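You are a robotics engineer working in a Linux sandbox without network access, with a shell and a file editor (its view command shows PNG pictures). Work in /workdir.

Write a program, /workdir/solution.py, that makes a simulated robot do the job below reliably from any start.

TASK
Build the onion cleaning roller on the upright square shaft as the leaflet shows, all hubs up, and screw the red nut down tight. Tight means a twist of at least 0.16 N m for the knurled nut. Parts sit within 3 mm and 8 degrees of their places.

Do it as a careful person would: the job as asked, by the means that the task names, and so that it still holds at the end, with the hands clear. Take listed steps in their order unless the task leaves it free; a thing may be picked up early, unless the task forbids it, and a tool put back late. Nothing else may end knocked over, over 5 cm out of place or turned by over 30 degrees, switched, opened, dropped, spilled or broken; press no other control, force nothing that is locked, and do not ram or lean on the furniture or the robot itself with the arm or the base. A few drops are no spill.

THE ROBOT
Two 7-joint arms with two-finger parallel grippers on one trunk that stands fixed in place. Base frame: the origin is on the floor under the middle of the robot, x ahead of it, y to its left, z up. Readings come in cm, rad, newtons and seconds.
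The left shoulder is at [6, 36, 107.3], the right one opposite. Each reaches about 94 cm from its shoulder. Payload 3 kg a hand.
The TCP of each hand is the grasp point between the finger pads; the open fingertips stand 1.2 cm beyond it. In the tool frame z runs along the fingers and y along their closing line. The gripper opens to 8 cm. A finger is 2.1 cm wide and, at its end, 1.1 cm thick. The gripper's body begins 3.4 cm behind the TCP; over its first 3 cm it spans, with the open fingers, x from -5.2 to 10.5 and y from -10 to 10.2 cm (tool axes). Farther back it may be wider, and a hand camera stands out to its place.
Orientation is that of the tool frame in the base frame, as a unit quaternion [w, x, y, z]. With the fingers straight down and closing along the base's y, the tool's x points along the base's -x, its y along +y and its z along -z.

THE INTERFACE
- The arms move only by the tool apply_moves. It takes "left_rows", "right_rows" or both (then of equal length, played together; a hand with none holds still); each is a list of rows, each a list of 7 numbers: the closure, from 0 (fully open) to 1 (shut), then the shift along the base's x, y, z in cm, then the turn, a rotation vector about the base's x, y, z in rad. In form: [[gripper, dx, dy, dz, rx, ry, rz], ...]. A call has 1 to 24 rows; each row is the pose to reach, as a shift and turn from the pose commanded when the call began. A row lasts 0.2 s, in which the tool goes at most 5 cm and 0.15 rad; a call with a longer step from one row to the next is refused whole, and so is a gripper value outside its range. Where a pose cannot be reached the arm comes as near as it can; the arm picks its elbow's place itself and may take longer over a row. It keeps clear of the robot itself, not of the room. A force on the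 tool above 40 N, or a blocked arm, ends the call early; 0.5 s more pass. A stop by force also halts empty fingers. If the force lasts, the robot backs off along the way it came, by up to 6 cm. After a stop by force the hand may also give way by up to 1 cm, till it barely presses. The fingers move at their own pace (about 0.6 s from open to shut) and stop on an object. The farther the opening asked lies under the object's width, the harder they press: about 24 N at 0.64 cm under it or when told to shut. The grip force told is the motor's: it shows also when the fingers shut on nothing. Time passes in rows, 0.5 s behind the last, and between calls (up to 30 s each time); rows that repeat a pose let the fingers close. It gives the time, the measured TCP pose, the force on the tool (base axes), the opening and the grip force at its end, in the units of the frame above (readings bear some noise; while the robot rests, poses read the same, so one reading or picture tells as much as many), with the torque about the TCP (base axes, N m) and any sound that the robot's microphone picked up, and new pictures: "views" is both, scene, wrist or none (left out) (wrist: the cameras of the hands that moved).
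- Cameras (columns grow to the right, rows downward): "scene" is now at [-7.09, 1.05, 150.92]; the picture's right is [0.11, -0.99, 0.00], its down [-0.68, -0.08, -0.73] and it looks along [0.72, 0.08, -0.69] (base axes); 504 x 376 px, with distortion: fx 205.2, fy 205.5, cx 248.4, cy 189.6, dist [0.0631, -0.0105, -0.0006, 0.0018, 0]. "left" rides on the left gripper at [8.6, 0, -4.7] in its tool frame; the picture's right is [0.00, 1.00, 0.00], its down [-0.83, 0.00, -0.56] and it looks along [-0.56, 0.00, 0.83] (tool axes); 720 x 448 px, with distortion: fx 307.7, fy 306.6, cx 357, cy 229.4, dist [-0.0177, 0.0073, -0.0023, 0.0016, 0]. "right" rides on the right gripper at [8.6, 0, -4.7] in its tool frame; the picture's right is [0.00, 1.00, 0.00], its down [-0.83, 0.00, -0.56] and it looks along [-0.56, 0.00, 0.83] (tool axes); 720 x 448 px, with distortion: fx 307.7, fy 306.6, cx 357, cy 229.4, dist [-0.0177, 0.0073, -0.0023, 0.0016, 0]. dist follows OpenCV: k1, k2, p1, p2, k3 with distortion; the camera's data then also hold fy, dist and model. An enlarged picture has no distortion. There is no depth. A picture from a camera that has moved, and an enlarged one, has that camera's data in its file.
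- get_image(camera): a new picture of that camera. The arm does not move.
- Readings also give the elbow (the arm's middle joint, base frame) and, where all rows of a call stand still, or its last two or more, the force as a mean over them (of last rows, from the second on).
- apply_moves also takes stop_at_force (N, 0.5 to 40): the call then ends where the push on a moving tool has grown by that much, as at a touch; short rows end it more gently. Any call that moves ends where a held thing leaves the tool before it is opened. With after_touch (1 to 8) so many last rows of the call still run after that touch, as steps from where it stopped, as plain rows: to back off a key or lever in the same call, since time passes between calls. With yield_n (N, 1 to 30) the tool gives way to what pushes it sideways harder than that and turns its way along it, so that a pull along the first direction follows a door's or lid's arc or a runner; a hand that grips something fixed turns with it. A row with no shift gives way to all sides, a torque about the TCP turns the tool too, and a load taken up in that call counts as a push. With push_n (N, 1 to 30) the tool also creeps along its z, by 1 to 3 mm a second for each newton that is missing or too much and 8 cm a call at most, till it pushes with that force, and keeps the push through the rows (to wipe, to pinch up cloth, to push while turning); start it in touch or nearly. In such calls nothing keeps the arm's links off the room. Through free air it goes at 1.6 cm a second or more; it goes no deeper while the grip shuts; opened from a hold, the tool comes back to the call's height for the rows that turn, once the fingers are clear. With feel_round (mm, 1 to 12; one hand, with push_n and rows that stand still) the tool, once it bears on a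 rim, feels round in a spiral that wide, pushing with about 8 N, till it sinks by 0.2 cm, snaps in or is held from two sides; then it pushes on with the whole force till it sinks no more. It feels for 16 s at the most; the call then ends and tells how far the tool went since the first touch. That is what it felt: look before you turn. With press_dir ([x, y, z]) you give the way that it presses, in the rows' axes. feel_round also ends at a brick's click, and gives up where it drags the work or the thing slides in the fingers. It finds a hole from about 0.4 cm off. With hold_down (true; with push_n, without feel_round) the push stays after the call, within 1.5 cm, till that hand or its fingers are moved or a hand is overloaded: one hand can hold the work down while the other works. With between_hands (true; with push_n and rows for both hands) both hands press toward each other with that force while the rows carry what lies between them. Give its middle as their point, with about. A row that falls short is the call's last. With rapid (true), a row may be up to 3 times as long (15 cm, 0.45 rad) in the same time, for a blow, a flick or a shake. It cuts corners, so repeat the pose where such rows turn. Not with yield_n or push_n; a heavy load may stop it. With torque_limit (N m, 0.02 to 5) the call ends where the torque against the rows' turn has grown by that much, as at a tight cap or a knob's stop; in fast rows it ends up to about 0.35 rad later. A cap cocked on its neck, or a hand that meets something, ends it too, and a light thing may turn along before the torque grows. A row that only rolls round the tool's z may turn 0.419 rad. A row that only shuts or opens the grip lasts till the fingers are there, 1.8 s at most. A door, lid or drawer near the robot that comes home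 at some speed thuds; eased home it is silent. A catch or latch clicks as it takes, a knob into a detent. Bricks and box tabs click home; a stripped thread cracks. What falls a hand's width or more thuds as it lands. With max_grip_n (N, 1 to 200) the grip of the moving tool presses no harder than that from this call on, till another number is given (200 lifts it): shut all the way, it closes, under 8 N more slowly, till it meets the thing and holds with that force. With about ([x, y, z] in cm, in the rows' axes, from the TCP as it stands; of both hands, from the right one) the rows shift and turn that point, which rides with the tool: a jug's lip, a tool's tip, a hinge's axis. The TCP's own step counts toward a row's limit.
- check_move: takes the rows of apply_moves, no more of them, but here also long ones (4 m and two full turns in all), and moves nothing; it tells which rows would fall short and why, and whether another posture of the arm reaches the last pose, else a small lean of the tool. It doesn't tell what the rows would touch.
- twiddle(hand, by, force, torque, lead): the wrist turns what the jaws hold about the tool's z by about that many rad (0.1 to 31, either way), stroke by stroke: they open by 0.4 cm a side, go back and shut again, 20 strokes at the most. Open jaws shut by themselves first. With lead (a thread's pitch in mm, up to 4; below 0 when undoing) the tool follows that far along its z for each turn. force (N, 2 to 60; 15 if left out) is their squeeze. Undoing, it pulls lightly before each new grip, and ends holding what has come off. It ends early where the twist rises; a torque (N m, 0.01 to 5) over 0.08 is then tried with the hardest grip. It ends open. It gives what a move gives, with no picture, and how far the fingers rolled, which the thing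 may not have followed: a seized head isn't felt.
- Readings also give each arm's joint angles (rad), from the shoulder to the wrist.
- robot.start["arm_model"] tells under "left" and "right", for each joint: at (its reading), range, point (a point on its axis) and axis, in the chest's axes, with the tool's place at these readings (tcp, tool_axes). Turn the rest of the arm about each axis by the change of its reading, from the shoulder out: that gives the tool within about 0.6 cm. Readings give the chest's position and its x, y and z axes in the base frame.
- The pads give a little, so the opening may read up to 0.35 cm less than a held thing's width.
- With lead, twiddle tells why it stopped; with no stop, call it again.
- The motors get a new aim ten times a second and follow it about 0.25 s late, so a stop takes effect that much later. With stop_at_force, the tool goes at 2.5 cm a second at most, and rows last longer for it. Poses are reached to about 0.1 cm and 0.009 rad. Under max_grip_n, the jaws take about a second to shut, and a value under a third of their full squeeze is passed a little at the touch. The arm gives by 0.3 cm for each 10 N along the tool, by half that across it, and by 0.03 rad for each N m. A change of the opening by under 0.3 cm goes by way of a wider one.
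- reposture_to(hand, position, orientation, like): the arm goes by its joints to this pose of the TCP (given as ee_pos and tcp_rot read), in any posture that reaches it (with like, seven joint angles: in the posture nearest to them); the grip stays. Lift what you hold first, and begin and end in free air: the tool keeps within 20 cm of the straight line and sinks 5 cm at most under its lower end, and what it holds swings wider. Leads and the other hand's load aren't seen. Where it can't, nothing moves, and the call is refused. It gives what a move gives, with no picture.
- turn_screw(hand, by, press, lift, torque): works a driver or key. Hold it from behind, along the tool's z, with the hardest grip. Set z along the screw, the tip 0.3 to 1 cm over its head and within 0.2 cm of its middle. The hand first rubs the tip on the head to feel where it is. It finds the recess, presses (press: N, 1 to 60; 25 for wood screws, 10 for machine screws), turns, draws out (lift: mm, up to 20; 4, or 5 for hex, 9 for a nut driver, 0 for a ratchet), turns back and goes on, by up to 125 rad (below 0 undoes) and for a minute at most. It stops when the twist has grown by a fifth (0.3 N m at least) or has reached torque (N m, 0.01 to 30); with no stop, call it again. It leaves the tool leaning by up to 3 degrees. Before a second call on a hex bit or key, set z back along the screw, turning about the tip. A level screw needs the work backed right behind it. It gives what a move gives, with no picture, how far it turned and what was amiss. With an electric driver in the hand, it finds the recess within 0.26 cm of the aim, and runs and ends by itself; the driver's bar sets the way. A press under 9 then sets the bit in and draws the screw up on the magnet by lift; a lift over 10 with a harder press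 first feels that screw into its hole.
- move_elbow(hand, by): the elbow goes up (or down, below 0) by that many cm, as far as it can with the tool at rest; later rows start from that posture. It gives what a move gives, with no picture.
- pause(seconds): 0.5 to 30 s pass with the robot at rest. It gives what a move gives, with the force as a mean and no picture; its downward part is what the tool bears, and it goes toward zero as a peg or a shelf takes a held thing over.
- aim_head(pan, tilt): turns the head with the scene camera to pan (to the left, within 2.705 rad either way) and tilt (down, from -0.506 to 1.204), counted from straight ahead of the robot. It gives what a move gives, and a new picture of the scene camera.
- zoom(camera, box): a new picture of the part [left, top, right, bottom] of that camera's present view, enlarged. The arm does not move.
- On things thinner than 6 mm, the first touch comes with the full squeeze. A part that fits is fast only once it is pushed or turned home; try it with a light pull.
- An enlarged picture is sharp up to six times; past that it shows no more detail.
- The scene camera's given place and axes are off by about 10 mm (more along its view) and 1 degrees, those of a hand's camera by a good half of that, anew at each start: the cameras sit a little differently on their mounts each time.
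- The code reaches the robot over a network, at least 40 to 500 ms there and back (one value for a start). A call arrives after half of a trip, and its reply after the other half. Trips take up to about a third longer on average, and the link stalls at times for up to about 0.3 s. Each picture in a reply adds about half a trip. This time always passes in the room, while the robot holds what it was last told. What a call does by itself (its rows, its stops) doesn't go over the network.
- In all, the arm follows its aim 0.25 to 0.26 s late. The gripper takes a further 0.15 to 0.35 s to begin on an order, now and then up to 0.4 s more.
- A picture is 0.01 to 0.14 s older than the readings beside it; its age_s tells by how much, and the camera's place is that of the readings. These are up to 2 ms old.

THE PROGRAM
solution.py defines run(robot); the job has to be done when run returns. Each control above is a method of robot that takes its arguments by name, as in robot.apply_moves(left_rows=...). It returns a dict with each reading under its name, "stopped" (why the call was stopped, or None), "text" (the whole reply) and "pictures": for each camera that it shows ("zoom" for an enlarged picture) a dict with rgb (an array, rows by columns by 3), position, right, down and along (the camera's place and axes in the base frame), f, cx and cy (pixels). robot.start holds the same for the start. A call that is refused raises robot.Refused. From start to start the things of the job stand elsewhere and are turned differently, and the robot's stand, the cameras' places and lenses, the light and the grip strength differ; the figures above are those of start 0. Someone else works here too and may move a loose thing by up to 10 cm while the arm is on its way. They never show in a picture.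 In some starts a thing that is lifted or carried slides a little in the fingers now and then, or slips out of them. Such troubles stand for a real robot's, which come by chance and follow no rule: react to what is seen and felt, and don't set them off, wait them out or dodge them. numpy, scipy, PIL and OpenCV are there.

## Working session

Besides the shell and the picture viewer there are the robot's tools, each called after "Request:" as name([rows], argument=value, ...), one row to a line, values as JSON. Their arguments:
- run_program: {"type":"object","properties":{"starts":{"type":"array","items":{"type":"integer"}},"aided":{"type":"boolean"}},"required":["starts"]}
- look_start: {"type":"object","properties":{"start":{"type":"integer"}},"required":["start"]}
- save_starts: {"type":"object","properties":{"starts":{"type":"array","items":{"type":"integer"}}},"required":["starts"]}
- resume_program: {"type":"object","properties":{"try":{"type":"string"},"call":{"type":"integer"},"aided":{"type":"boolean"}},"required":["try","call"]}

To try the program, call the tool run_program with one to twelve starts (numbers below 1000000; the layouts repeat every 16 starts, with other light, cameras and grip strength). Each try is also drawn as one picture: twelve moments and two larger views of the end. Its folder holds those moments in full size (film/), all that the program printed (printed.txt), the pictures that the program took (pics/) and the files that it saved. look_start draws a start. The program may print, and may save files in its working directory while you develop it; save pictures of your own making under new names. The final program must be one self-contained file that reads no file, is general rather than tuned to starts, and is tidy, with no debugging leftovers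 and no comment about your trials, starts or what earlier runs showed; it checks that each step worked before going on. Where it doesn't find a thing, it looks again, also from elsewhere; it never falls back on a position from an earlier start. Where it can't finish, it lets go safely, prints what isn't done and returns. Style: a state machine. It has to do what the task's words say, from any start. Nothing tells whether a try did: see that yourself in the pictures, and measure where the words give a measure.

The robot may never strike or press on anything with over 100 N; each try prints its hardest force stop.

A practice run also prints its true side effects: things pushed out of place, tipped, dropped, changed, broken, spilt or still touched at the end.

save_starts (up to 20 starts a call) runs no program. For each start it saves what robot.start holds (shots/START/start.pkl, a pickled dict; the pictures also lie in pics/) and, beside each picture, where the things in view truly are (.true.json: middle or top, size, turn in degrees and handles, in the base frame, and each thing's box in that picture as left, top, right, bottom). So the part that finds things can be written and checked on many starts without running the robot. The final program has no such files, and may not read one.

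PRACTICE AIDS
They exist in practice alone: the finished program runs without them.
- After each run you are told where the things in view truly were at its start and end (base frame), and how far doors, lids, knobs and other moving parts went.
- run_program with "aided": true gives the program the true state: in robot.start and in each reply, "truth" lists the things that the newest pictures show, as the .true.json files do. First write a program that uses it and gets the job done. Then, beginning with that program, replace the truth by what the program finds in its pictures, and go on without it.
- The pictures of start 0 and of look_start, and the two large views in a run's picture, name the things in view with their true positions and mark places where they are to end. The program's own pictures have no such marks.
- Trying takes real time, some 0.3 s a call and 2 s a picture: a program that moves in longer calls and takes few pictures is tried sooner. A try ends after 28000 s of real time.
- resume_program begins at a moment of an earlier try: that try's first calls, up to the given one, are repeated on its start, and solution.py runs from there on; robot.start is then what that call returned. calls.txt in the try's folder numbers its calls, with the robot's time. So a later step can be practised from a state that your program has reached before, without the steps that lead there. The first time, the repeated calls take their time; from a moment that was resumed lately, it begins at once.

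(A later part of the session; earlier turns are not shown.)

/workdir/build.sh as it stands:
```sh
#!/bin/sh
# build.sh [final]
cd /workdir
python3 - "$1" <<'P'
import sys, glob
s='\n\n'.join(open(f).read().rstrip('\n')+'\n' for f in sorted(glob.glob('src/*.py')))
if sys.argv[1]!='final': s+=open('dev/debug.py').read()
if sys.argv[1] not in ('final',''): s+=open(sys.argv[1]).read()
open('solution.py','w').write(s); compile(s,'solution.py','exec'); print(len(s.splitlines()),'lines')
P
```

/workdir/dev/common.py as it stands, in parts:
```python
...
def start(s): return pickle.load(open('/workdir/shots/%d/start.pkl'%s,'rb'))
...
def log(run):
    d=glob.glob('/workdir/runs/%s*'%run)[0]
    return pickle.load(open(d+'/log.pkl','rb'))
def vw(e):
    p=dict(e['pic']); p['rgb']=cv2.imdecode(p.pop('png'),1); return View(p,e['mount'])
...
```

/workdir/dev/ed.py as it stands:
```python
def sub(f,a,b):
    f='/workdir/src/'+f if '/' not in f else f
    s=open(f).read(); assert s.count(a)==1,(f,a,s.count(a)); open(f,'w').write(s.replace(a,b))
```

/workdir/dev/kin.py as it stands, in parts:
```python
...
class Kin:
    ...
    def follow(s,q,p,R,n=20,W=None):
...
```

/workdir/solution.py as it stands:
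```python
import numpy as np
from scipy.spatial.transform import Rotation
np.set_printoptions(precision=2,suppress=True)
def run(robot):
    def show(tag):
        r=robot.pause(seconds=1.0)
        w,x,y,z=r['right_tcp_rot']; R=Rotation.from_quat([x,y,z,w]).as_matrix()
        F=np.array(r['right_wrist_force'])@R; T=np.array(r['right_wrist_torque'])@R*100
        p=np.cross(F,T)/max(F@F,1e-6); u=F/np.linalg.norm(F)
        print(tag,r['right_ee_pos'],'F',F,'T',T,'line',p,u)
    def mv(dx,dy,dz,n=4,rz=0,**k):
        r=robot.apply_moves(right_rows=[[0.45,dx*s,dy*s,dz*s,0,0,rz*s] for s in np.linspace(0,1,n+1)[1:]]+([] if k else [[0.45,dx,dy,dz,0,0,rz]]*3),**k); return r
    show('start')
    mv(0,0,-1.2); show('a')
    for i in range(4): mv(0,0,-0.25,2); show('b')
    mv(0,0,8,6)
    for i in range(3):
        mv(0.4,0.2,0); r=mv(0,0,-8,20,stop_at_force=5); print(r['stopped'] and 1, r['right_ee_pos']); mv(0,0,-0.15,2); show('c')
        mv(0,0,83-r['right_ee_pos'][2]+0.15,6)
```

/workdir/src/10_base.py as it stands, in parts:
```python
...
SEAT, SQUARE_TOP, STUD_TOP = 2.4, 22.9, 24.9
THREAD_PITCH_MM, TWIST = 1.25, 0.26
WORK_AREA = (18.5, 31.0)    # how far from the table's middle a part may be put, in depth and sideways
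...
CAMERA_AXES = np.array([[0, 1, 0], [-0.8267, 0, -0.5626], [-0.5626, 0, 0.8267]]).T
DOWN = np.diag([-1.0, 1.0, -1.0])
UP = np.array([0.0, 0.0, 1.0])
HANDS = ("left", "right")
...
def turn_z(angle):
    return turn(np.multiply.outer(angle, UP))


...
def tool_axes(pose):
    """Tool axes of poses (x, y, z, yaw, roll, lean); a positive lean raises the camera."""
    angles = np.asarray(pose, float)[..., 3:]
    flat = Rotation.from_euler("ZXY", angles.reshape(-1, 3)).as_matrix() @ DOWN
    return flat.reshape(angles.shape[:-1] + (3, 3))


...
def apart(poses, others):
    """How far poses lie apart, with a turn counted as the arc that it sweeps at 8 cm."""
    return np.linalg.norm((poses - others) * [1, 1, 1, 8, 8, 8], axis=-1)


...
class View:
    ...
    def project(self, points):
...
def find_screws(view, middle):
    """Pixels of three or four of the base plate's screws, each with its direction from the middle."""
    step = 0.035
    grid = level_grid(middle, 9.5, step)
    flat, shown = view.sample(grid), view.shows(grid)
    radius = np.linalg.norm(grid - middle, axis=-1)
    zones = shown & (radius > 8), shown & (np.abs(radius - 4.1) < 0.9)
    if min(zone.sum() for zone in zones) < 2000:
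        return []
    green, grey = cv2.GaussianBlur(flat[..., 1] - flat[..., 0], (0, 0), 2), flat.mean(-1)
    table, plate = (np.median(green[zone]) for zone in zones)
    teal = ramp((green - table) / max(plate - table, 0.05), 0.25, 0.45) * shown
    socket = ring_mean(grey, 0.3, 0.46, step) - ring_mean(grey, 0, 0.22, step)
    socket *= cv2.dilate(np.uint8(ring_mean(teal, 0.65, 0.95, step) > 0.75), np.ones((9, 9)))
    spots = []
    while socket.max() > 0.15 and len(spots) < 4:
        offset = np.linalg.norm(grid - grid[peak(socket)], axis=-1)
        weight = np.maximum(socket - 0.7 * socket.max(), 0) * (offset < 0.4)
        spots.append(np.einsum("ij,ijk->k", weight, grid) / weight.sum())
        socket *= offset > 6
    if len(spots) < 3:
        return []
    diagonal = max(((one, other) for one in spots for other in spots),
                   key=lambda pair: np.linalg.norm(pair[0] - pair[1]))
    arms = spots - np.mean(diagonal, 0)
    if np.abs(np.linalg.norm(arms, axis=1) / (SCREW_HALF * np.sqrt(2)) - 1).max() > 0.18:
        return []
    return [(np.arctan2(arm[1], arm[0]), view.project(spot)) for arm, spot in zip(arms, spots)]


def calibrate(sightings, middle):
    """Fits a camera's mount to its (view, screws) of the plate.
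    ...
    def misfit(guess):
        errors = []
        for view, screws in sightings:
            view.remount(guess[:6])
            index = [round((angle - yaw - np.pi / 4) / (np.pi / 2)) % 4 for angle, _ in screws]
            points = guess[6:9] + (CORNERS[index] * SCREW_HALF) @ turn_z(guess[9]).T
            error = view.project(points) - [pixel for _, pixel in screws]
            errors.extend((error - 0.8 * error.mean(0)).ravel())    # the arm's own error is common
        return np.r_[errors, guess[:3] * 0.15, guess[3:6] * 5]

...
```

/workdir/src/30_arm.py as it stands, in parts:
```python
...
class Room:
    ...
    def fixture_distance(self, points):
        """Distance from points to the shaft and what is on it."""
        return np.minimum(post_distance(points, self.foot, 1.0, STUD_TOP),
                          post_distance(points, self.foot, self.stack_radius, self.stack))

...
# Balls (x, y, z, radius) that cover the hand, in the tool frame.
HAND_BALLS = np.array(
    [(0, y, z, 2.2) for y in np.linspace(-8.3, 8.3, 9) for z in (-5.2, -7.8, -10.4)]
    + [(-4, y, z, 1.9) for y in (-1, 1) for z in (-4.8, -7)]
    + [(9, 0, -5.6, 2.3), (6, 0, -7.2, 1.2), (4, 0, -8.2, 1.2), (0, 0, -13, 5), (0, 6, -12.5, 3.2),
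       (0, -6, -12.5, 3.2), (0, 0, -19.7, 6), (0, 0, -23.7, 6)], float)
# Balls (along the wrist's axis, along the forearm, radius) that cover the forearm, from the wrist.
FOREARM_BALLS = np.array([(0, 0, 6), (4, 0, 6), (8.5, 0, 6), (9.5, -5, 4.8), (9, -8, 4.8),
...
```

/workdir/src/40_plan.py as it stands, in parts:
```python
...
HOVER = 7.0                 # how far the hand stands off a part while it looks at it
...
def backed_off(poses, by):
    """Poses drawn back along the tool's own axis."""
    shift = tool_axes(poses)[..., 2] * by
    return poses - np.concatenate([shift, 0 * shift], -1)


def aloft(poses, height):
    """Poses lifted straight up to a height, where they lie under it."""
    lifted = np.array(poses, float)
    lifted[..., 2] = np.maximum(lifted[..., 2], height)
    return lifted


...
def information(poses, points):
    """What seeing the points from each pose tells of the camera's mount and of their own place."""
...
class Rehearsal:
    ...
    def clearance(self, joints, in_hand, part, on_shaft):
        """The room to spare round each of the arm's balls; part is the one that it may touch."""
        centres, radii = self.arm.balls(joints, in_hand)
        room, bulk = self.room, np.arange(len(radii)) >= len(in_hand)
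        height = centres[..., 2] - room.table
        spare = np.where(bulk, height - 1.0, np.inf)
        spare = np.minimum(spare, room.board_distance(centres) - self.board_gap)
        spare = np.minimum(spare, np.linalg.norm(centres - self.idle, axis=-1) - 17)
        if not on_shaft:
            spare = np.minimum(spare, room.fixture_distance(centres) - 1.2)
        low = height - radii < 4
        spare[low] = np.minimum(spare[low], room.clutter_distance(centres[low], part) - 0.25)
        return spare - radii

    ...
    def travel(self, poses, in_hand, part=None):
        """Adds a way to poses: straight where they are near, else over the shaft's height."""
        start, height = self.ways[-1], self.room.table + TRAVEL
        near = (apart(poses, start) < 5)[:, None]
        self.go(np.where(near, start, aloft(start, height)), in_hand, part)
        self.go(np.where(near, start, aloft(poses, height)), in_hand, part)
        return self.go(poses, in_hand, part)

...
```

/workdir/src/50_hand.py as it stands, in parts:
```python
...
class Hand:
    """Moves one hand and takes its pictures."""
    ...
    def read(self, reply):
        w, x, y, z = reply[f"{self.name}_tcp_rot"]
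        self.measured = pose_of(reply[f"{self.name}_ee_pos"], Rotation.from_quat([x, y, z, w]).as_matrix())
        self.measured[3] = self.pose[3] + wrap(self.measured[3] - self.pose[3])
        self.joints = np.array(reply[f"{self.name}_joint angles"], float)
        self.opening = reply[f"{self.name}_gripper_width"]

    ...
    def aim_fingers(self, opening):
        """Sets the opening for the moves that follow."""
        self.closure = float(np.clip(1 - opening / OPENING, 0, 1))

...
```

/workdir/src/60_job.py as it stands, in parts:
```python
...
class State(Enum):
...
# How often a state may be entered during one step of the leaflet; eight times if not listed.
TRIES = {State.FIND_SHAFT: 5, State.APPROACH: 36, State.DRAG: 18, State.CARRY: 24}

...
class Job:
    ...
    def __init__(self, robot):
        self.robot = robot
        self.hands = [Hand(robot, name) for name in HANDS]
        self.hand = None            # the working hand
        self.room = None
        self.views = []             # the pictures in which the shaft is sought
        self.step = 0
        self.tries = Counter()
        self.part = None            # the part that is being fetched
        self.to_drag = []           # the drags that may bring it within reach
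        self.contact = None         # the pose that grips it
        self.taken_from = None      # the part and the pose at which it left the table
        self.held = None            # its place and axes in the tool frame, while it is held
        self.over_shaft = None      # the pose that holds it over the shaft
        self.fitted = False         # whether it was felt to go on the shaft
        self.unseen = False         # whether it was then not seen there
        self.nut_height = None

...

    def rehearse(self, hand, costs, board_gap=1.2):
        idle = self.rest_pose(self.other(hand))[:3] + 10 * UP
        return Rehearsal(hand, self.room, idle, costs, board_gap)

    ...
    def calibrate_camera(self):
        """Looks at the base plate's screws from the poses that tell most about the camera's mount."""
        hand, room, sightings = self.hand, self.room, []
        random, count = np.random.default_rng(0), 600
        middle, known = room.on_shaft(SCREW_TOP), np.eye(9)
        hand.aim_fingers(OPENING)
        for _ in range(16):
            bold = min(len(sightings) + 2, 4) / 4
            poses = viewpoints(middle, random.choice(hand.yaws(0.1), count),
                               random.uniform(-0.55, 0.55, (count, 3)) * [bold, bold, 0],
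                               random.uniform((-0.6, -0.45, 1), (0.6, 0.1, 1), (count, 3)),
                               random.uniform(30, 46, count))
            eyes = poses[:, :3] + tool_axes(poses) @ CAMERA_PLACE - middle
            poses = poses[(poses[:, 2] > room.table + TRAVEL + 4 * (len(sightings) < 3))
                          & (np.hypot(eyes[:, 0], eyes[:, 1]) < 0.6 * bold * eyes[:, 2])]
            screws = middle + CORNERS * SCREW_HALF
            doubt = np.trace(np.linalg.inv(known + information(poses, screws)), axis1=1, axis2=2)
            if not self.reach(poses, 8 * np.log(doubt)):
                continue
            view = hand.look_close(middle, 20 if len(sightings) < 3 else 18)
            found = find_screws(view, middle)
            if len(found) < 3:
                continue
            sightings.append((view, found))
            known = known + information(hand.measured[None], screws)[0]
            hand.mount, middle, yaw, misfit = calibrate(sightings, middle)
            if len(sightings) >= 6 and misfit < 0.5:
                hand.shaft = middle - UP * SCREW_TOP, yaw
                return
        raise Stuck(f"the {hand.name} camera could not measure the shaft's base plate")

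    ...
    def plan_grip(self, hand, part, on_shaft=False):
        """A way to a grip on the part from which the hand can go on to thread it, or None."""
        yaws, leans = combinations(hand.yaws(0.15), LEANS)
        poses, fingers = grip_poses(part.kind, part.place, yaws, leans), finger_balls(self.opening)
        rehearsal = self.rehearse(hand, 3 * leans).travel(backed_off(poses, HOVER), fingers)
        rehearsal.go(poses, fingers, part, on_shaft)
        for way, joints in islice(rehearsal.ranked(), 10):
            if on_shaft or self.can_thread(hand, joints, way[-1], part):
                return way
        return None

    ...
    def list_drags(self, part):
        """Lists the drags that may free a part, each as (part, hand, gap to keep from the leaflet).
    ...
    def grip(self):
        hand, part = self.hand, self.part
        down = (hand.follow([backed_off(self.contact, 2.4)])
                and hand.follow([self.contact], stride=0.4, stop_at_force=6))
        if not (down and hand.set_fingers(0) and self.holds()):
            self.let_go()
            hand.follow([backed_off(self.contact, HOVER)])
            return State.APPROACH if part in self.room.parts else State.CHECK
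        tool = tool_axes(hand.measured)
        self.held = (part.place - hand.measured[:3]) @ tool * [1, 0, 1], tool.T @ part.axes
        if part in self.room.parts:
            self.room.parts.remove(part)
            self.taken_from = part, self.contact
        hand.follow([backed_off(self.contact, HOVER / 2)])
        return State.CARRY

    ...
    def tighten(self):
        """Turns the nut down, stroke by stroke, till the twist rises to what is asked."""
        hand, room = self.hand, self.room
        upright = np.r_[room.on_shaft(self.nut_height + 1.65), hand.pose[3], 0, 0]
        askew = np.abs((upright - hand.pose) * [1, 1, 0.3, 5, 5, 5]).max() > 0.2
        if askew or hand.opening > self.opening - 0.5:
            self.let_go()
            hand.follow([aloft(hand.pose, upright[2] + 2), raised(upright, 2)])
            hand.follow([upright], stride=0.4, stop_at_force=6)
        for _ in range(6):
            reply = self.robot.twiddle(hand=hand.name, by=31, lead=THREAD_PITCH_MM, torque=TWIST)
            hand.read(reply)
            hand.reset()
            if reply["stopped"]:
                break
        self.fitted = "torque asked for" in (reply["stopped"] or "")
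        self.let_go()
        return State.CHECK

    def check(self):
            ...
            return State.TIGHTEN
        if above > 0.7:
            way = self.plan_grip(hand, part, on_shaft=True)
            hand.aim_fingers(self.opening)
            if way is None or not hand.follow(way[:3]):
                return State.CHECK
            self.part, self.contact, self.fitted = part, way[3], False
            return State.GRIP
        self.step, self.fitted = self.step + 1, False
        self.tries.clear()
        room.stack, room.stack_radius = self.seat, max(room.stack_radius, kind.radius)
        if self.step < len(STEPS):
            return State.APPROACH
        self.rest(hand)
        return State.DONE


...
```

Request:
resume_program(try="020_start40", call=141, aided=true)

```text
start 40: the program ran to its end; ended at 418 s after 27 calls; force stops 0; side effects: none; picture: runs/021_start40/film.png
truly, at the start (base frame, cm): ball bearing middle [72.1, -10.1, 74.6], turned -94.0 degrees; end flange middle [80.4, -7.9, 74.6], turned -110.0 degrees; blue star middle [61.1, 16.5, 74.9], turned -75.0 degrees; white spacer middle [61.0, -6.0, 74.5], turned -63.0 degrees; yellow star middle [62.9, 30.0, 74.9], turned -76.0 degrees; white spacer middle [59.9, -12.4, 74.5], turned -98.0 degrees; blue star middle [75.4, 31.0, 74.9], turned -81.0 degrees; white spacer middle [61.2, -20.8, 74.5], turned -130.0 degrees; yellow star middle [94.1, 31.0, 74.9], turned -76.0 degrees; white spacer middle [59.8, -27.4, 74.5], turned -92.0 degrees; blue star middle [76.8, 19.5, 74.9], turned -95.0 degrees; end flange middle [80.1, -17.5, 74.6], turned -100.0 degrees; ball bearing middle [68.7, -17.4, 74.6], turned -106.0 degrees; white spacer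 middle [73.3, -24.4, 74.5], turned -86.0 degrees; drive pulley middle [90.6, -25.8, 74.8], turned -75.0 degrees; knurled nut middle [80.5, -26.7, 74.8], turned 95.0 degrees
truly, at the end (base frame, cm): ball bearing middle [67.5, 4.0, 77.0], turned -75.0 degrees; end flange middle [67.5, 4.1, 78.2], turned -90.0 degrees; blue star middle [67.5, 4.1, 79.8], turned -90.0 degrees; white spacer middle [67.6, 4.0, 81.2], turned -64.0 degrees; yellow star middle [67.5, 4.0, 82.7], turned -87.0 degrees; white spacer middle [65.0, -9.8, 74.5], turned -176.0 degrees; blue star middle [75.4, 31.0, 74.9], turned -81.0 degrees; white spacer middle [61.2, -20.8, 74.5], turned -130.0 degrees; yellow star middle [94.1, 31.0, 74.9], turned -76.0 degrees; white spacer middle [59.8, -27.4, 74.5], turned -92.0 degrees; blue star middle [76.8, 19.5, 74.9], turned -95.0 degrees; end flange middle [80.1, -17.5, 74.6], turned -100.0 degrees; ball bearing middle [68.7, -17.4, 74.6], turned -106.0 degrees; white spacer middle [73.3, -24.4, 74.5], turned -86.0 degrees; drive pulley middle [90.6, -25.8, 74.8], turned -75.0 degrees; knurled nut middle [80.5, -26.7, 74.8], turned 95.0 degrees
start [63.11, -6.69, 78.77] F [ 0.05  0.58 -0.1 ] T [-0.43 -1.33  2.01] line [ 2.94 -0.14  0.54] [ 0.08  0.98 -0.17]
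a [63.16, -6.64, 77.51] F [ 0.72  0.13 -0.01] T [0.01 0.   1.  ] line [ 0.25 -1.35  0.  ] [ 0.98  0.18 -0.01]
b [63.17, -6.69, 77.25] F [-0.41 -0.09 -0.5 ] T [ 0.88  2.67 -2.02] line [ 3.58 -3.01 -2.41] [-0.63 -0.14 -0.76]
b [63.15, -6.67, 76.97] F [-0.27 -0.13 -0.3 ] T [-0.42  0.91  2.  ] line [-0.    3.72 -1.68] [-0.64 -0.32 -0.7 ]
b [63.18, -6.67, 76.7] F [-0.31 -0.71  0.21] T [ 1.34  1.78 -1.02] line [ 0.56 -0.07  0.61] [-0.39 -0.88  0.26]
b [63.13, -6.68, 76.5] F [-0.18  0.58 -0.3 ] T [ 0.4  -5.38 -2.98] line [-7.27 -1.44  1.63] [-0.27  0.86 -0.44]
1 [63.48, -6.5, 77.1]
c [63.45, -6.51, 77.05] F [ 1.76  0.01 -2.02] T [ -7.19 -16.99  -5.96] line [-4.78  3.48 -4.15] [ 0.66  0.   -0.75]
1 [63.95, -6.29, 78.02]
c [63.93, -6.29, 78.0] F [ 2.57 -0.69 -2.33] T [-13.82 -19.3   -7.91] line [-3.15  4.2  -4.72] [ 0.73 -0.19 -0.66]
1 [64.39, -6.09, 78.61]
c [64.38, -6.07, 78.56] F [ 1.28  1.   -2.  ] T [-8.93 -8.98 -5.98] line [-3.61  3.84 -0.38] [ 0.49  0.39 -0.78]
```

```bash
cd /workdir; cat > /tmp/probe.py <<'E'

import base64, zlib
def run(robot):
    st=_pk.loads(zlib.decompress(base64.b64decode("%s")))
    robot.start={**st, **{k: v for k, v in robot.start.items() if k not in ('pictures', 'arm_model')}}
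    h=Hand(robot,'right'); h.aim_fingers(4.4); foot=np.array([67.5,4,74.])
    h.follow([np.r_[58,-8,92,0.46,0,0]])
    for yaw,sign,ys in ((0,-1,(0,2.5,5,7.5,9.5,-5,-9.5)),(-np.pi/2,1,(2.5,4.5,6.5,9,-4.5))):
        T=tool_axes(np.r_[0,0,0,yaw,0,0])
        def pose(x,y,z): return np.r_[(foot-T@[x,y,0])[:2],z,yaw,0,0]
        far=9 if sign<0 else 13.5
        h.follow([aloft(h.pose,106),pose(sign*far,0,106)])
        for z in (92,90,87.5,85):
            out=[]
            for y in ys:
                h.follow([pose(sign*far,y,z)])
                ok=h.follow([pose(sign*2,y,z)],0.3,stop_at_force=2.5)
                loc=(foot-h.measured[:3])@T
                out.append('%%.1f:%%.2f%%s'%%(y,loc[0]-sign*0.75,'?' if ok else ''))
                h.follow([pose(sign*far,y,z)])
            print('side',sign,'ztop %%.1f'%%(z-96.9),' '.join(out))
E
python3 - <<'E'
import base64,zlib
b=base64.b64encode(zlib.compress(open('/workdir/runs/020_start40/first.pkl','rb').read())).decode()
open('/tmp/extra.py','w').write(open('/tmp/probe.py').read()%b)
E
./build.sh /tmp/extra.py
```

```text
1635 lines
```

Request:
resume_program(try="020_start40", call=141, aided=true)

```text
start 40: the program ran to its end; ended at 759 s after 167 calls; force stops 0; side effects: none; picture: runs/022_start40/film.png
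truly, at the start (base frame, cm): ball bearing middle [72.1, -10.1, 74.6], turned -94.0 degrees; end flange middle [80.4, -7.9, 74.6], turned -110.0 degrees; blue star middle [61.1, 16.5, 74.9], turned -75.0 degrees; white spacer middle [61.0, -6.0, 74.5], turned -63.0 degrees; yellow star middle [62.9, 30.0, 74.9], turned -76.0 degrees; white spacer middle [59.9, -12.4, 74.5], turned -98.0 degrees; blue star middle [75.4, 31.0, 74.9], turned -81.0 degrees; white spacer middle [61.2, -20.8, 74.5], turned -130.0 degrees; yellow star middle [94.1, 31.0, 74.9], turned -76.0 degrees; white spacer middle [59.8, -27.4, 74.5], turned -92.0 degrees; blue star middle [76.8, 19.5, 74.9], turned -95.0 degrees; end flange middle [80.1, -17.5, 74.6], turned -100.0 degrees; ball bearing middle [68.7, -17.4, 74.6], turned -106.0 degrees; white spacer middle [73.3, -24.4, 74.5], turned -86.0 degrees; drive pulley middle [90.6, -25.8, 74.8], turned -75.0 degrees; knurled nut middle [80.5, -26.7, 74.8], turned 95.0 degrees
truly, at the end (base frame, cm): end flange middle [67.5, 4.1, 78.2], turned -90.0 degrees; blue star middle [67.5, 4.1, 79.8], turned -90.0 degrees; yellow star middle [67.5, 4.0, 82.7], turned -90.0 degrees; white spacer middle [65.0, -9.8, 74.5], turned -176.0 degrees; blue star middle [75.4, 31.0, 74.9], turned -81.0 degrees; white spacer middle [61.2, -20.8, 74.5], turned -130.0 degrees; yellow star middle [94.1, 31.0, 74.9], turned -76.0 degrees; white spacer middle [59.8, -27.4, 74.5], turned -92.0 degrees; blue star middle [76.8, 19.5, 74.9], turned -95.0 degrees; end flange middle [80.1, -17.5, 74.6], turned -100.0 degrees; ball bearing middle [68.7, -17.4, 74.6], turned -106.0 degrees; white spacer middle [73.3, -24.4, 74.5], turned -86.0 degrees; drive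 pulley middle [90.6, -25.8, 74.8], turned -75.0 degrees; knurled nut middle [80.5, -26.7, 74.8], turned 95.0 degrees; leaflet middle [96.4, 2.5, 87.3], turned -93.0 degrees
side -1 ztop -4.9 0.0:-5.15 2.5:-4.57 5.0:-5.06 7.5:-4.65 9.5:-3.58 -5.0:-4.65 -9.5:-3.04
side -1 ztop -6.9 0.0:-5.16 2.5:-5.09 5.0:-5.43 7.5:-5.26 9.5:-4.34 -5.0:-4.93 -9.5:-3.76
side -1 ztop -9.4 0.0:-5.30 2.5:-5.48 5.0:-5.51 7.5:-5.36 9.5:-4.46 -5.0:-5.29 -9.5:-4.01
side -1 ztop -11.9 0.0:-5.43 2.5:-5.48 5.0:-5.52 7.5:-5.38 9.5:-4.35 -5.0:-5.31 -9.5:-4.00
side 1 ztop -4.9 2.5:4.34 4.5:4.75 6.5:4.75 9.0:3.71 -4.5:4.51
side 1 ztop -6.9 2.5:4.96 4.5:5.17 6.5:5.23 9.0:4.51 -4.5:5.04
side 1 ztop -9.4 2.5:5.37 4.5:5.34 6.5:5.28 9.0:4.49 -4.5:5.26
side 1 ztop -11.9 2.5:5.33 4.5:5.34 6.5:5.28 9.0:4.48 -4.5:5.24
```

```bash
cd /workdir; cat > /tmp/extra.py <<'E'

def run(robot):
    h=Hand(robot,'right'); h.aim_fingers(4.4); foot=np.array([67.5,4,74.])
    lf=Hand(robot,'left'); lf.follow([np.r_[44,38,118,0,0,0]])
    for yaw,ax,sign,ys,zs,far in ((0,0,-1,(0,5,9.5),(95,94,93,83,81,79),10.5),(0,1,1,(0,-3.5,3.5),(95,94,92,88,85,82,79),13),(-np.pi/2,0,1,(0,2,3),(96,94.5,92,88,79),14)):
        T=tool_axes(np.r_[0,0,0,yaw,0,0])
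        def pose(x,y,z): return np.r_[(foot-T@([x,y,0] if ax==0 else [y,x,0]))[:2],z,yaw,0,0]
        h.follow([aloft(h.pose,106),pose(sign*far,0,106)])
        for z in zs:
            out=[]
            for y in ys:
                h.follow([pose(sign*far,y,z)])
                ok=h.follow([pose(sign*(2 if ax==0 else 6),y,z)],0.3,stop_at_force=2.5)
                loc=(foot-h.measured[:3])@T
                out.append('%.1f:%.2f%s'%(y,loc[ax],'?' if ok else ''))
                h.follow([pose(sign*far,y,z)])
            print('axis',ax,'side',sign,'stud top %.1f'%(z-98.9),' '.join(out))
E
./build.sh /tmp/extra.py
```

```text
1631 lines
```

Request:
run_program(starts=[0], aided=true)

```text
start 0: the program ran to its end; ended at 450 s after 186 calls; force stops 0; side effects: none; picture: runs/023_start0/film.png
truly, at the start (base frame, cm): ball bearing middle [69.4, -6.5, 74.6], turned -62.0 degrees; end flange middle [78.1, -7.4, 74.6], turned -111.0 degrees; blue star middle [62.5, 18.1, 74.9], turned -75.0 degrees; white spacer middle [62.4, -7.1, 74.5], turned -69.0 degrees; yellow star middle [63.0, 34.5, 74.9], turned -83.0 degrees; white spacer middle [63.8, -14.0, 74.5], turned -104.0 degrees; blue star middle [74.4, 34.0, 74.9], turned -77.0 degrees; white spacer middle [59.9, -19.5, 74.5], turned -85.0 degrees; yellow star middle [90.0, 32.0, 74.9], turned -78.0 degrees; white spacer middle [62.6, -27.0, 74.5], turned -94.0 degrees; blue star middle [77.3, 15.4, 74.9], turned -49.0 degrees; end flange middle [79.9, -16.9, 74.6], turned -96.0 degrees; ball bearing middle [72.1, -17.4, 74.6], turned -86.0 degrees; white spacer middle [66.7, -21.5, 74.5], turned -89.0 degrees; drive pulley middle [86.4, -28.0, 74.8], turned -63.0 degrees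; knurled nut middle [76.0, -28.2, 74.8], turned 94.0 degrees
truly, at the end (base frame, cm): ball bearing middle [69.4, -6.5, 74.6], turned -62.0 degrees; end flange middle [78.1, -7.4, 74.6], turned -111.0 degrees; blue star middle [62.5, 18.1, 74.9], turned -75.0 degrees; white spacer middle [62.4, -7.1, 74.5], turned -69.0 degrees; yellow star middle [63.0, 34.5, 74.9], turned -83.0 degrees; white spacer middle [63.8, -14.0, 74.5], turned -104.0 degrees; blue star middle [74.4, 34.0, 74.9], turned -77.0 degrees; white spacer middle [59.9, -19.5, 74.5], turned -85.0 degrees; yellow star middle [90.0, 32.0, 74.9], turned -78.0 degrees; white spacer middle [62.6, -27.0, 74.5], turned -94.0 degrees; blue star middle [77.3, 15.4, 74.9], turned -49.0 degrees; end flange middle [79.9, -16.9, 74.6], turned -96.0 degrees; ball bearing middle [72.1, -17.4, 74.6], turned -86.0 degrees; white spacer middle [66.7, -21.5, 74.5], turned -89.0 degrees; drive pulley middle [86.4, -28.0, 74.8], turned -63.0 degrees; knurled nut middle [76.0, -28.2, 74.8], turned 94.0 degrees
axis 0 side -1 stud top -3.9 0.0:-3.48 5.0:-4.12 9.5:-3.45
axis 0 side -1 stud top -4.9 0.0:-5.58 5.0:-5.03 9.5:-3.43
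axis 0 side -1 stud top -5.9 0.0:-5.57 5.0:-5.48 9.5:-3.76
axis 0 side -1 stud top -15.9 0.0:-6.19 5.0:-6.25 9.5:-5.18
axis 0 side -1 stud top -17.9 0.0:-6.17 5.0:-6.29 9.5:-5.13
axis 0 side -1 stud top -19.9 0.0:-6.19 5.0:-6.25 9.5:-5.14
axis 1 side 1 stud top -3.9 0.0:10.36 -3.5:7.45 3.5:9.08
axis 1 side 1 stud top -4.9 0.0:10.37 -3.5:10.03 3.5:8.85
axis 1 side 1 stud top -6.9 0.0:11.29 -3.5:10.65 3.5:10.68
axis 1 side 1 stud top -10.9 0.0:11.72 -3.5:11.04 3.5:10.85
axis 1 side 1 stud top -13.9 0.0:11.72 -3.5:11.01 3.5:10.81
axis 1 side 1 stud top -16.9 0.0:11.70 -3.5:11.01 3.5:10.85
axis 1 side 1 stud top -19.9 0.0:11.68 -3.5:10.99 3.5:10.91
axis 0 side 1 stud top -2.9 0.0:2.02? 2.0:1.95? 3.0:2.02?
axis 0 side 1 stud top -4.4 0.0:3.47 2.0:3.42 3.0:3.45
axis 0 side 1 stud top -6.9 0.0:11.05 2.0:4.90 3.0:5.23
axis 0 side 1 stud top -10.9 0.0:11.55 2.0:6.10 3.0:6.07
axis 0 side 1 stud top -19.9 0.0:11.57 2.0:6.15 3.0:6.10
```

```bash
cd /workdir; cat > solution.py <<'E'
def run(robot):
    def tw(**k):
        r=robot.twiddle(hand='left',lead=1.25,**k)
        t=robot.get_image(camera='left')
        print(k,r['left_ee_pos'],r['left_joint angles'][-1],r['left_gripper_width'],' | '.join(l for l in r['text'].split('\n') if not l.startswith(('left','right','chest','head','truth')))[:300],[x['yaw'] for x in t['truth'] if 'nut' in x['name']])
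    tw(by=6,torque=0.26)
    tw(by=6,torque=0.26,force=25)
    tw(by=6,torque=0.26,force=25)
    tw(by=6,torque=0.26,force=40)
    tw(by=6,torque=0.26,force=40)
    tw(by=6,torque=0.26)
    tw(by=6,torque=0.2)
    tw(by=6,torque=0.05)
    import numpy as np
    for i in range(2):
        r=robot.apply_moves(left_rows=[[1,0,0,0,0,0,0]]); print(r['left_gripper_width'],r['left_grasp_force'],r['left_wrist_torque'],r['left_wrist_force'])
        for j in range(4):
            r=robot.apply_moves(left_rows=[[1,0,0,0,0,0,-0.03]]*3); print(r['left_wrist_torque'])
        robot.apply_moves(left_rows=[[0.4,0,0,0,0,0,0]]); robot.apply_moves(left_rows=[[0.4,0,0,0,0,0,0.12]])
E
```

```text
(no output)
```

Request:
resume_program(try="020_start47", call=372, aided=true)

```text
start 47: the program ran to its end; ended at 1339 s after 30 calls; force stops 0; side effects: none; picture: runs/024_start47/film.png
truly, at the start (base frame, cm): ball bearing middle [69.3, 2.6, 74.6], turned -80.0 degrees; end flange middle [80.1, 7.8, 74.6], turned -104.0 degrees; blue star middle [63.0, 27.5, 74.9], turned -75.0 degrees; white spacer middle [61.0, 3.9, 74.5], turned -94.0 degrees; yellow star middle [63.6, 39.0, 74.9], turned -98.0 degrees; white spacer middle [58.9, -2.2, 74.5], turned -103.0 degrees; blue star middle [75.5, 41.2, 74.9], turned -85.0 degrees; white spacer middle [58.4, -9.5, 74.5], turned -86.0 degrees; yellow star middle [90.3, 43.8, 74.9], turned -68.0 degrees; white spacer middle [59.2, -18.6, 74.5], turned -91.0 degrees; blue star middle [74.9, 25.1, 74.9], turned -97.0 degrees; end flange middle [78.1, -4.6, 74.6], turned -112.0 degrees; ball bearing middle [70.5, -9.1, 74.6], turned -96.0 degrees; white spacer middle [68.5, -16.4, 74.5], turned -115.0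 degrees; drive pulley middle [86.5, -18.1, 74.8], turned -88.0 degrees; knurled nut middle [74.4, -17.7, 74.8], turned 86.0 degrees
truly, at the end (base frame, cm): ball bearing middle [67.5, 14.0, 77.0], turned 0.0 degrees; end flange middle [67.5, 14.0, 82.4], turned -89.0 degrees; blue star middle [67.5, 14.0, 79.8], turned -90.0 degrees; yellow star middle [63.6, 39.0, 74.9], turned -98.0 degrees; white spacer middle [58.9, -2.2, 74.5], turned -103.0 degrees; blue star middle [75.5, 41.2, 74.9], turned -85.0 degrees; white spacer middle [58.4, -9.5, 74.5], turned -86.0 degrees; yellow star middle [90.3, 43.8, 74.9], turned -68.0 degrees; white spacer middle [67.5, 14.1, 84.8], turned -109.0 degrees; blue star middle [75.4, 26.7, 74.9], turned -91.0 degrees; end flange middle [67.5, 14.0, 78.2], turned -91.0 degrees; ball bearing middle [67.5, 14.0, 83.7], turned -75.0 degrees; white spacer middle [68.5, -16.4, 74.5], turned -115.0 degrees; drive pulley middle [67.5, 14.0, 86.2], turned -90.0 degrees; knurled nut middle [67.5, 14.0, 98.2], turned 126.0 degrees; leaflet middle [96.4, 14.8, 87.3], turned -87.0 degrees
{'by': 6, 'torque': 0.26} [67.54, 14.05, 99.33] -3.264 4.86 t: 1202.0 | fingers rolled: 6.004 | strokes: 3 [126.0]
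{'by': 6, 'torque': 0.26, 'force': 25} [67.53, 13.99, 99.3] -0.328 4.73 t: 1223.0 | fingers rolled: 0.035 | strokes: 2 | stopped: the twist at the wrist rose to the torque asked for [126.0]
{'by': 6, 'torque': 0.26, 'force': 25} [67.53, 13.98, 99.3] -0.346 4.73 t: 1235.2 | fingers rolled: 0.017 | strokes: 2 | stopped: the twist at the wrist rose to the torque asked for [126.0]
{'by': 6, 'torque': 0.26, 'force': 40} [67.49, 14.02, 99.32] -0.843 4.73 t: 1249.1 | fingers rolled: 0.384 | strokes: 2 | stopped: the twist at the wrist rose to the torque asked for [126.0]
{'by': 6, 'torque': 0.26, 'force': 40} [67.49, 14.03, 99.32] -0.852 4.74 t: 1261.5 | fingers rolled: 0.017 | strokes: 2 | stopped: the twist at the wrist rose to the torque asked for [126.0]
{'by': 6, 'torque': 0.26} [67.51, 14.0, 99.35] -0.576 4.73 t: 1295.5 | fingers rolled: 6.004 | strokes: 4 [126.0]
{'by': 6, 'torque': 0.2} [67.5, 14.0, 99.35] -0.848 4.83 t: 1309.1 | fingers rolled: 0.035 | strokes: 2 | stopped: the twist at the wrist rose to the torque asked for [126.0]
{'by': 6, 'torque': 0.05} [67.51, 13.98, 99.37] -0.836 4.73 t: 1322.1 | fingers rolled: 0.0 | strokes: 2 | stopped: the twist at the wrist rose to the torque asked for [126.0]
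3.02 21.3 [-0.01, 0.02, 0.0] [0.7, -0.2, 0.4]
[-0.01, -0.03, 0.3]
[-0.03, 0.01, 0.24]
[-0.01, 0.0, 0.18]
[-0.04, 0.0, 0.22]
3.01 21.6 [-0.05, 0.0, 0.08] [1.7, -1.5, 0.1]
[-0.01, 0.04, 0.21]
[0.03, -0.07, 0.27]
[0.0, 0.01, 0.16]
[-0.01, 0.0, 0.16]
```

```bash
cd /workdir; PYTHONPATH=dev python3 - <<'E'
from ed import sub
s=open('src/30_arm.py').read()
a=s.index('HAND_BALLS = np.array('); b=s.index('# Balls (along the wrist')
s=s[:a]+'''HAND_BALLS = np.array(
    [(x, y, z, 3) for x in (-2.4, 2.4) for y in np.linspace(-7.1, 7.1, 6) for z in (-6.4, -9)]
    + [(0, y, z, r) for side in (-1, 1) for y, z, r in ((8.8 * side, -4.8, 1.4), (8 * side, -7.6, 3),
                                                        (6 * side, -12.5, 3.2))]
    + [(8.8, 0, -6.2, 2.1), (6.3, 0, -7.2, 1.2), (0, 0, -13, 5), (0, 0, -19.7, 5.6), (0, 0, -23.7, 6)], float)
'''+s[b:]
open('src/30_arm.py','w').write(s)
sub('40_plan.py','height - 1.0, np.inf','height - 0.6, np.inf')
sub('40_plan.py','room.fixture_distance(centres) - 1.2','room.fixture_distance(centres) - 0.5')
sub('60_job.py','board_gap=1.2','board_gap=0.8')
sub('10_base.py','THREAD_PITCH_MM, TWIST = 1.25, 0.26','THREAD_PITCH_MM, TWIST, SQUEEZE = 1.25, 0.23, 25')
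sub('60_job.py','''        for _ in range(6):
            reply = self.robot.twiddle(hand=hand.name, by=31, lead=THREAD_PITCH_MM, torque=TWIST)''','''        for _ in range(5):
            reply = self.robot.twiddle(hand=hand.name, by=31, force=SQUEEZE, torque=TWIST,
                                       lead=THREAD_PITCH_MM)''')
sub('10_base.py','''    return [(np.arctan2(arm[1], arm[0]), view.project(spot)) for arm, spot in zip(arms, spots)]''','''    away = middle - view.place
    along, beside, _ = (arms @ turn_z(np.arctan2(away[1], away[0]))).T
    clear = (along < 0) | (np.abs(beside) > 1.9)    # not half hidden by the shaft
    return [(np.arctan2(arms[index, 1], arms[index, 0]), view.project(spots[index]))
            for index in np.flatnonzero(clear)]''')
sub('10_base.py','guess[:3] * 0.15, guess[3:6] * 5]','guess[:6] / MOUNT_PLAY * 0.8]')
sub('10_base.py','''DOWN = np.diag(''','''MOUNT_PLAY = np.array([2.5, 2.5, 3.5, 0.05, 0.05, 0.05])    # the most that a camera may be off its place
DOWN = np.diag(''')
sub('60_job.py','''        for _ in range(16):
            bold''','''        for _ in range(30):
            bold''')
sub('60_job.py','''            sightings.append((view, found))
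            known = known + information(hand.measured[None], screws)[0]
            hand.mount, middle, yaw, misfit = calibrate(sightings, middle)
            if len''','''            sightings = sightings[-7:] + [(view, found)]
            mount, centre, yaw, misfit = calibrate(sightings, middle)
            if np.any(np.abs(mount) > MOUNT_PLAY):      # something else was taken for a screw
                sightings.clear()
                continue
            hand.mount, middle = mount, centre
            known = known + information(hand.measured[None], screws)[0]
            if len''')
sub('60_job.py','''        rehearsal = self.rehearse(hand, 3 * leans).travel(backed_off(poses, HOVER), fingers)
''','''        costs = 3 * leans + sum(20 * (apart(poses, missed) < 4) for missed in self.missed)
        rehearsal = self.rehearse(hand, costs).travel(backed_off(poses, HOVER), fingers)
''')
sub('60_job.py','''            hand.follow([backed_off(self.contact, HOVER)])
            return State.APPROACH if part in self.room.parts else State.CHECK
''','''            hand.follow([backed_off(self.contact, HOVER)])
            self.missed.append(self.contact)
            if part not in self.room.parts:
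                return State.CHECK
            return State.APPROACH if len(self.missed) % 3 else self.list_drags(part)
''')
sub('60_job.py','''        self.taken_from = None ''','''        self.missed = []            # the poses at which this step's grips have failed
        self.taken_from = None ''')
sub('60_job.py','''        self.step, self.fitted = self.step + 1, False
''','''        self.step, self.fitted, self.missed = self.step + 1, False, []
''')
sub('60_job.py','State.DRAG: 18, State.CARRY: 24}','State.DRAG: 18, State.GRIP: 12, State.CARRY: 24}')
E
cd dev; cat > t40.py <<'E'
from common import *
import re
for d in sorted(glob.glob('/workdir/runs/0[12][089]_start*')):
    if not os.path.exists(d+'/log.pkl') or '010_' in d: continue
    L=pickle.load(open(d+'/log.pkl','rb'))
    for h in HANDS:
        es=[e for e in L if e['f']=='find_screws' and e['hand']==h]
        if not es: continue
        sight=[]; mid=es[0]['args'][0]; mount=np.zeros(6); ns=''
        for e in es:
            e=dict(e); e['mount']=mount; v=vw(e); f=find_screws(v,mid); ns+='%d%d '%(len(e['out']),len(f))
            if len(f)<3: continue
            sight.append((v,f)); mount,mid,yaw,mis=calibrate(sight,mid)
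        old=[e for e in L if e.get('hand')==h][-1]['mount']
        print(d[-11:],h[0],ns,(mount-old)*[1,1,1,57,57,57],(np.abs(mount)/MOUNT_PLAY).max().round(2),mid,round(mis,2),flush=True)
E
timeout 550 python3 t40.py | tail -42
```

```text
/018_start9 r 33 44 44 44 44 33  [-0.    0.    0.    0.01  0.01  0.  ] 0.2 [67.55  3.93 75.26] 0.08
019_start10 l 04 44 33 44 44 44 44  [ 0.02 -0.01  0.02  0.01  0.   -0.  ] 0.19 [67.55  4.05 75.21] 0.07
019_start10 r 33 44 44 44 44 44  [ 0.   -0.   -0.   -0.   -0.01 -0.  ] 0.23 [67.51  3.98 75.28] 0.06
019_start12 l 44 43 44 44 44 43  [ 0.01 -0.01 -0.01 -0.01 -0.01  0.02] 0.14 [67.46  3.94 75.28] 0.07
019_start12 r 43 44 44 44 44 33  [-0.  0. -0.  0.  0.  0.] 0.17 [67.53  3.94 75.24] 0.06
019_start16 l 33 44 44 44 44 44  [-0.  0. -0.  0.  0. -0.] 0.15 [67.39  3.98 75.27] 0.09
019_start16 r 00 44 44 44 43 44 44  [ 0.01 -0.   -0.   -0.01 -0.01 -0.  ] 0.08 [67.45  3.96 75.25] 0.05
019_start17 l 44 43 44 44 33 43  [-0.02 -0.01 -0.01 -0.01  0.03  0.02] 0.29 [67.47  4.07 75.22] 0.15
019_start17 r 33 44 44 44 44 33  [-0. -0. -0. -0. -0.  0.] 0.36 [67.46  3.96 75.23] 0.05
019_start18 l 33 44 44 44 00 33 44  [ 0.    0.    0.    0.01 -0.    0.  ] 0.12 [67.53  4.03 75.22] 0.05
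019_start18 r 33 44 44 44 44 33  [-0. -0. -0. -0.  0.  0.] 0.35 [67.45  4.04 75.27] 0.06
019_start21 l 44 33 44 44 33 44  [-0.01  0.   -0.01  0.01  0.01 -0.02] 0.23 [67.54  3.86 75.24] 0.05
019_start21 r 00 44 44 44 44 44 44  [ 0.  0. -0.  0. -0. -0.] 0.3 [67.52  3.98 75.23] 0.06
019_start24 l 44 43 43 44 33 44  [ 0.    0.01 -0.    0.   -0.01 -0.  ] 0.37 [67.52  4.09 75.24] 0.07
019_start24 r 33 44 44 44 44 33  [ 0.   -0.   -0.   -0.01 -0.   -0.  ] 0.31 [67.5   4.   75.26] 0.07
/019_start3 l 44 44 43 44 33 44  [ 0.01 -0.04  0.04 -0.02 -0.   -0.  ] 0.25 [67.5   4.04 75.25] 0.06
/019_start3 r 00 44 44 43 43 44 44  [ 0.01  0.01  0.01  0.02 -0.01 -0.  ] 0.21 [67.57  4.08 75.23] 0.08
019_start31 l 44 44 33 44 44 33  [-0.  0.  0.  0.  0.  0.] 0.16 [67.48 13.98 75.26] 0.05
019_start31 r 33 44 33 44 33 44  [ 0.  0. -0.  0. -0. -0.] 0.19 [67.49 13.91 75.25] 0.07
019_start46 r 44 44 33 43 44 44  [-0.02 -0.    0.01  0.    0.    0.02] 0.09 [ 64.01 -17.45  75.27] 0.05
/019_start6 l 44 33 44 44 44 44  [ 0. -0.  0.  0. -0. -0.] 0.22 [67.5   3.96 75.26] 0.06
/019_start6 r 43 44 44 44 44 44  [-0.    0.02 -0.    0.01  0.    0.01] 0.24 [67.49  4.03 75.23] 0.05
/019_start7 l 44 44 33 44 44 44  [ 0.  0.  0.  0. -0. -0.] 0.21 [67.56  4.05 75.23] 0.04
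/019_start7 r 00 44 44 44 43 44 44  [-0.    0.01  0.    0.01  0.   -0.  ] 0.18 [67.51  4.01 75.21] 0.06
020_start31 l 44 44 33 44 44 33  [-0.  0.  0.  0.  0.  0.] 0.16 [67.47 13.98 75.25] 0.05
020_start31 r 33 44 33 44 33 44  [ 0.  0. -0.  0. -0. -0.] 0.2 [67.5  13.93 75.23] 0.06
020_start32 l 44 33 44 44 44 44  [-0.  0. -0.  0.  0.  0.] 0.22 [67.55  4.05 75.27] 0.07
020_start32 r 00 44 44 44 44 44 44  [-0.  0.  0.  0.  0.  0.] 0.16 [67.48  4.04 75.26] 0.06
020_start33 l 44 43 44 44 33 44  [-0.02  0.01  0.    0.01  0.01 -0.01] 0.2 [67.49  4.04 75.24] 0.06
020_start33 r 33 44 44 44 44 33  [-0.  0.  0.  0.  0. -0.] 0.16 [67.42  3.96 75.22] 0.05
020_start34 l 44 33 44 44 44 44  [ 0.  0.  0.  0.  0. -0.] 0.17 [67.47  4.   75.26] 0.06
020_start34 r 43 43 44 44 44 44  [ 0.    0.01  0.02 -0.   -0.03  0.04] 0.19 [67.52  3.97 75.25] 0.05
020_start36 l 44 44 43 44 33 44  [-0.01 -0.02  0.02 -0.01  0.01 -0.01] 0.19 [67.48  3.96 75.24] 0.08
020_start36 r 00 44 44 44 44 44 44  [-0.   -0.   -0.   -0.01  0.    0.  ] 0.11 [67.53  4.03 75.27] 0.05
020_start40 l 44 43 33 44 44 33  [ 0.    0.02 -0.01  0.02  0.01 -0.01] 0.3 [67.55  3.98 75.29] 0.06
020_start40 r 43 44 44 44 33 33  [-0.01  0.04 -0.04  0.01  0.01  0.01] 0.18 [67.54  4.02 75.23] 0.05
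020_start47 l 44 44 33 44 00 44 44  [-0.  0. -0.  0.  0.  0.] 0.19 [67.5  13.93 75.24] 0.06
020_start47 r 33 44 43 44 33 44  [ 0.01 -0.    0.    0.01  0.   -0.02] 0.14 [67.48 14.   75.27] 0.05
020_start62 r 43 03 04 03 04 03 34 00 03 44 30 33 03 04 33 00  [-4.33 -0.28 -5.25  2.83  3.96 -5.52] 0.34 [ 63.96 -17.51  75.27] 0.06
020_start63 l 44 44 33 44 44 33  [ 0. -0. -0. -0. -0. -0.] 0.21 [67.54 13.91 75.27] 0.03
020_start63 r 33 44 43 44 33 44  [ 0.01  0.    0.01  0.02  0.   -0.04] 0.09 [67.51 14.01 75.21] 0.07
020_start78 r 33 44 44 43 44 44  [-0.    0.03  0.01  0.04 -0.    0.02] 0.22 [ 63.97 -17.45  75.25] 0.08
```

```bash
cd /workdir/dev; export OMP_NUM_THREADS=1 OPENBLAS_NUM_THREADS=1; cat > mockall.sh <<'E'
#!/bin/sh
export OMP_NUM_THREADS=1 OPENBLAS_NUM_THREADS=1
cd /workdir/dev
printf '%s\n' "$@" | xargs -P2 -I{} sh -c 'timeout 500 python3 mock.py {} || echo "{} timeout"'
E
chmod +x mockall.sh; ./mockall.sh 14 15 0 1 2 3 4 5 6 7 8 9 10 11 12 13 | cut -c1-400
```

```text
15 0 ok 53 [2.22 0.06] 1:[80.  8.]0.45 8:[90. 44.]0.60 U U 15:[ 74. -18.]0.60 U
0 0 ok 30 [1.98 0.02] U 8:[90. 32.]0.75 U U
1 0 ok 35 [2.14 0.26] U U 14:[ 90. -26.]0.60
2 0 ok 37 [2.93 0.15] U 8:[89. 33.]0.60 U U
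3 0 ok 32 [2.1  0.17] 8:[92. 30.]0.60 14:[ 92. -26.]0.60 U
4 0 ok 29 [0.88 0.02] A1 1:[81. -5.]0.75 U U 14:[ 91. -24.]0.45 U
5 0 ok 31 [2.42 0.23] 1:[78. -3.]0.45 8:[88. 35.]0.45 U
6 0 ok 34 [1.94 0.12] U 6:[80. 11.]0.45 U U
14 0 **STUCK 8 drag did not succeed** 303 [0.58 0.03] U A4 DRAG4[ 90. -11.]r by[-6.9  4. ] A4 A8 DRAG8[ 93. -44.]r DRAG8[ 92. -25.]r by[-4.9 -0.9] A8 U A8 DRAG8[ 93. -44.]r DRAG8[ 87. -26.]r by[-5.1  6.1] A8 A8 DRAG8[ 93. -44.]r DRAG8[ 93. -44.]r SURVEY8 A8 A8 DRAG8[ 93. -44.]r DRAG8[ 93. -44.]r SURVEY8 A8 U A8 DRAG8[ 93. -44.]r DRAG8[ 93. -44.]r SURVEY8 A8 A8 DRAG8[ 93. -44.]r DRAG8[ 93. -44.]r S
7 0 ok 33 [2.4  0.18] U 8:[92. 33.]0.45 U
8 0 ok 37 [1.93 0.21] U A8 DRAG8[94. 31.]l by[-8.  0.] A8 14:[ 90. -26.]0.60 U
9 0 ok 31 [ 1.45 -0.01] 1:[80. -4.]0.45 2:[81.  7.]0.75 8:[92. 34.]0.60 U
10 0 ok 33 [1.52 0.19] 8:[92. 33.]0.45 U
11 0 ok 34 [1.74 0.06] 1:[81. -2.]0.45 U 8:[93. 34.]0.75 U 14:[ 90. -27.]0.45 U
12 0 ok 32 [1.15 0.12] 1:[79. -2.]0.45 U U
13 0 ok 33 [2.44 0.06] U 8:[91. 31.]0.60 U 14:[ 88. -26.]0.60
```

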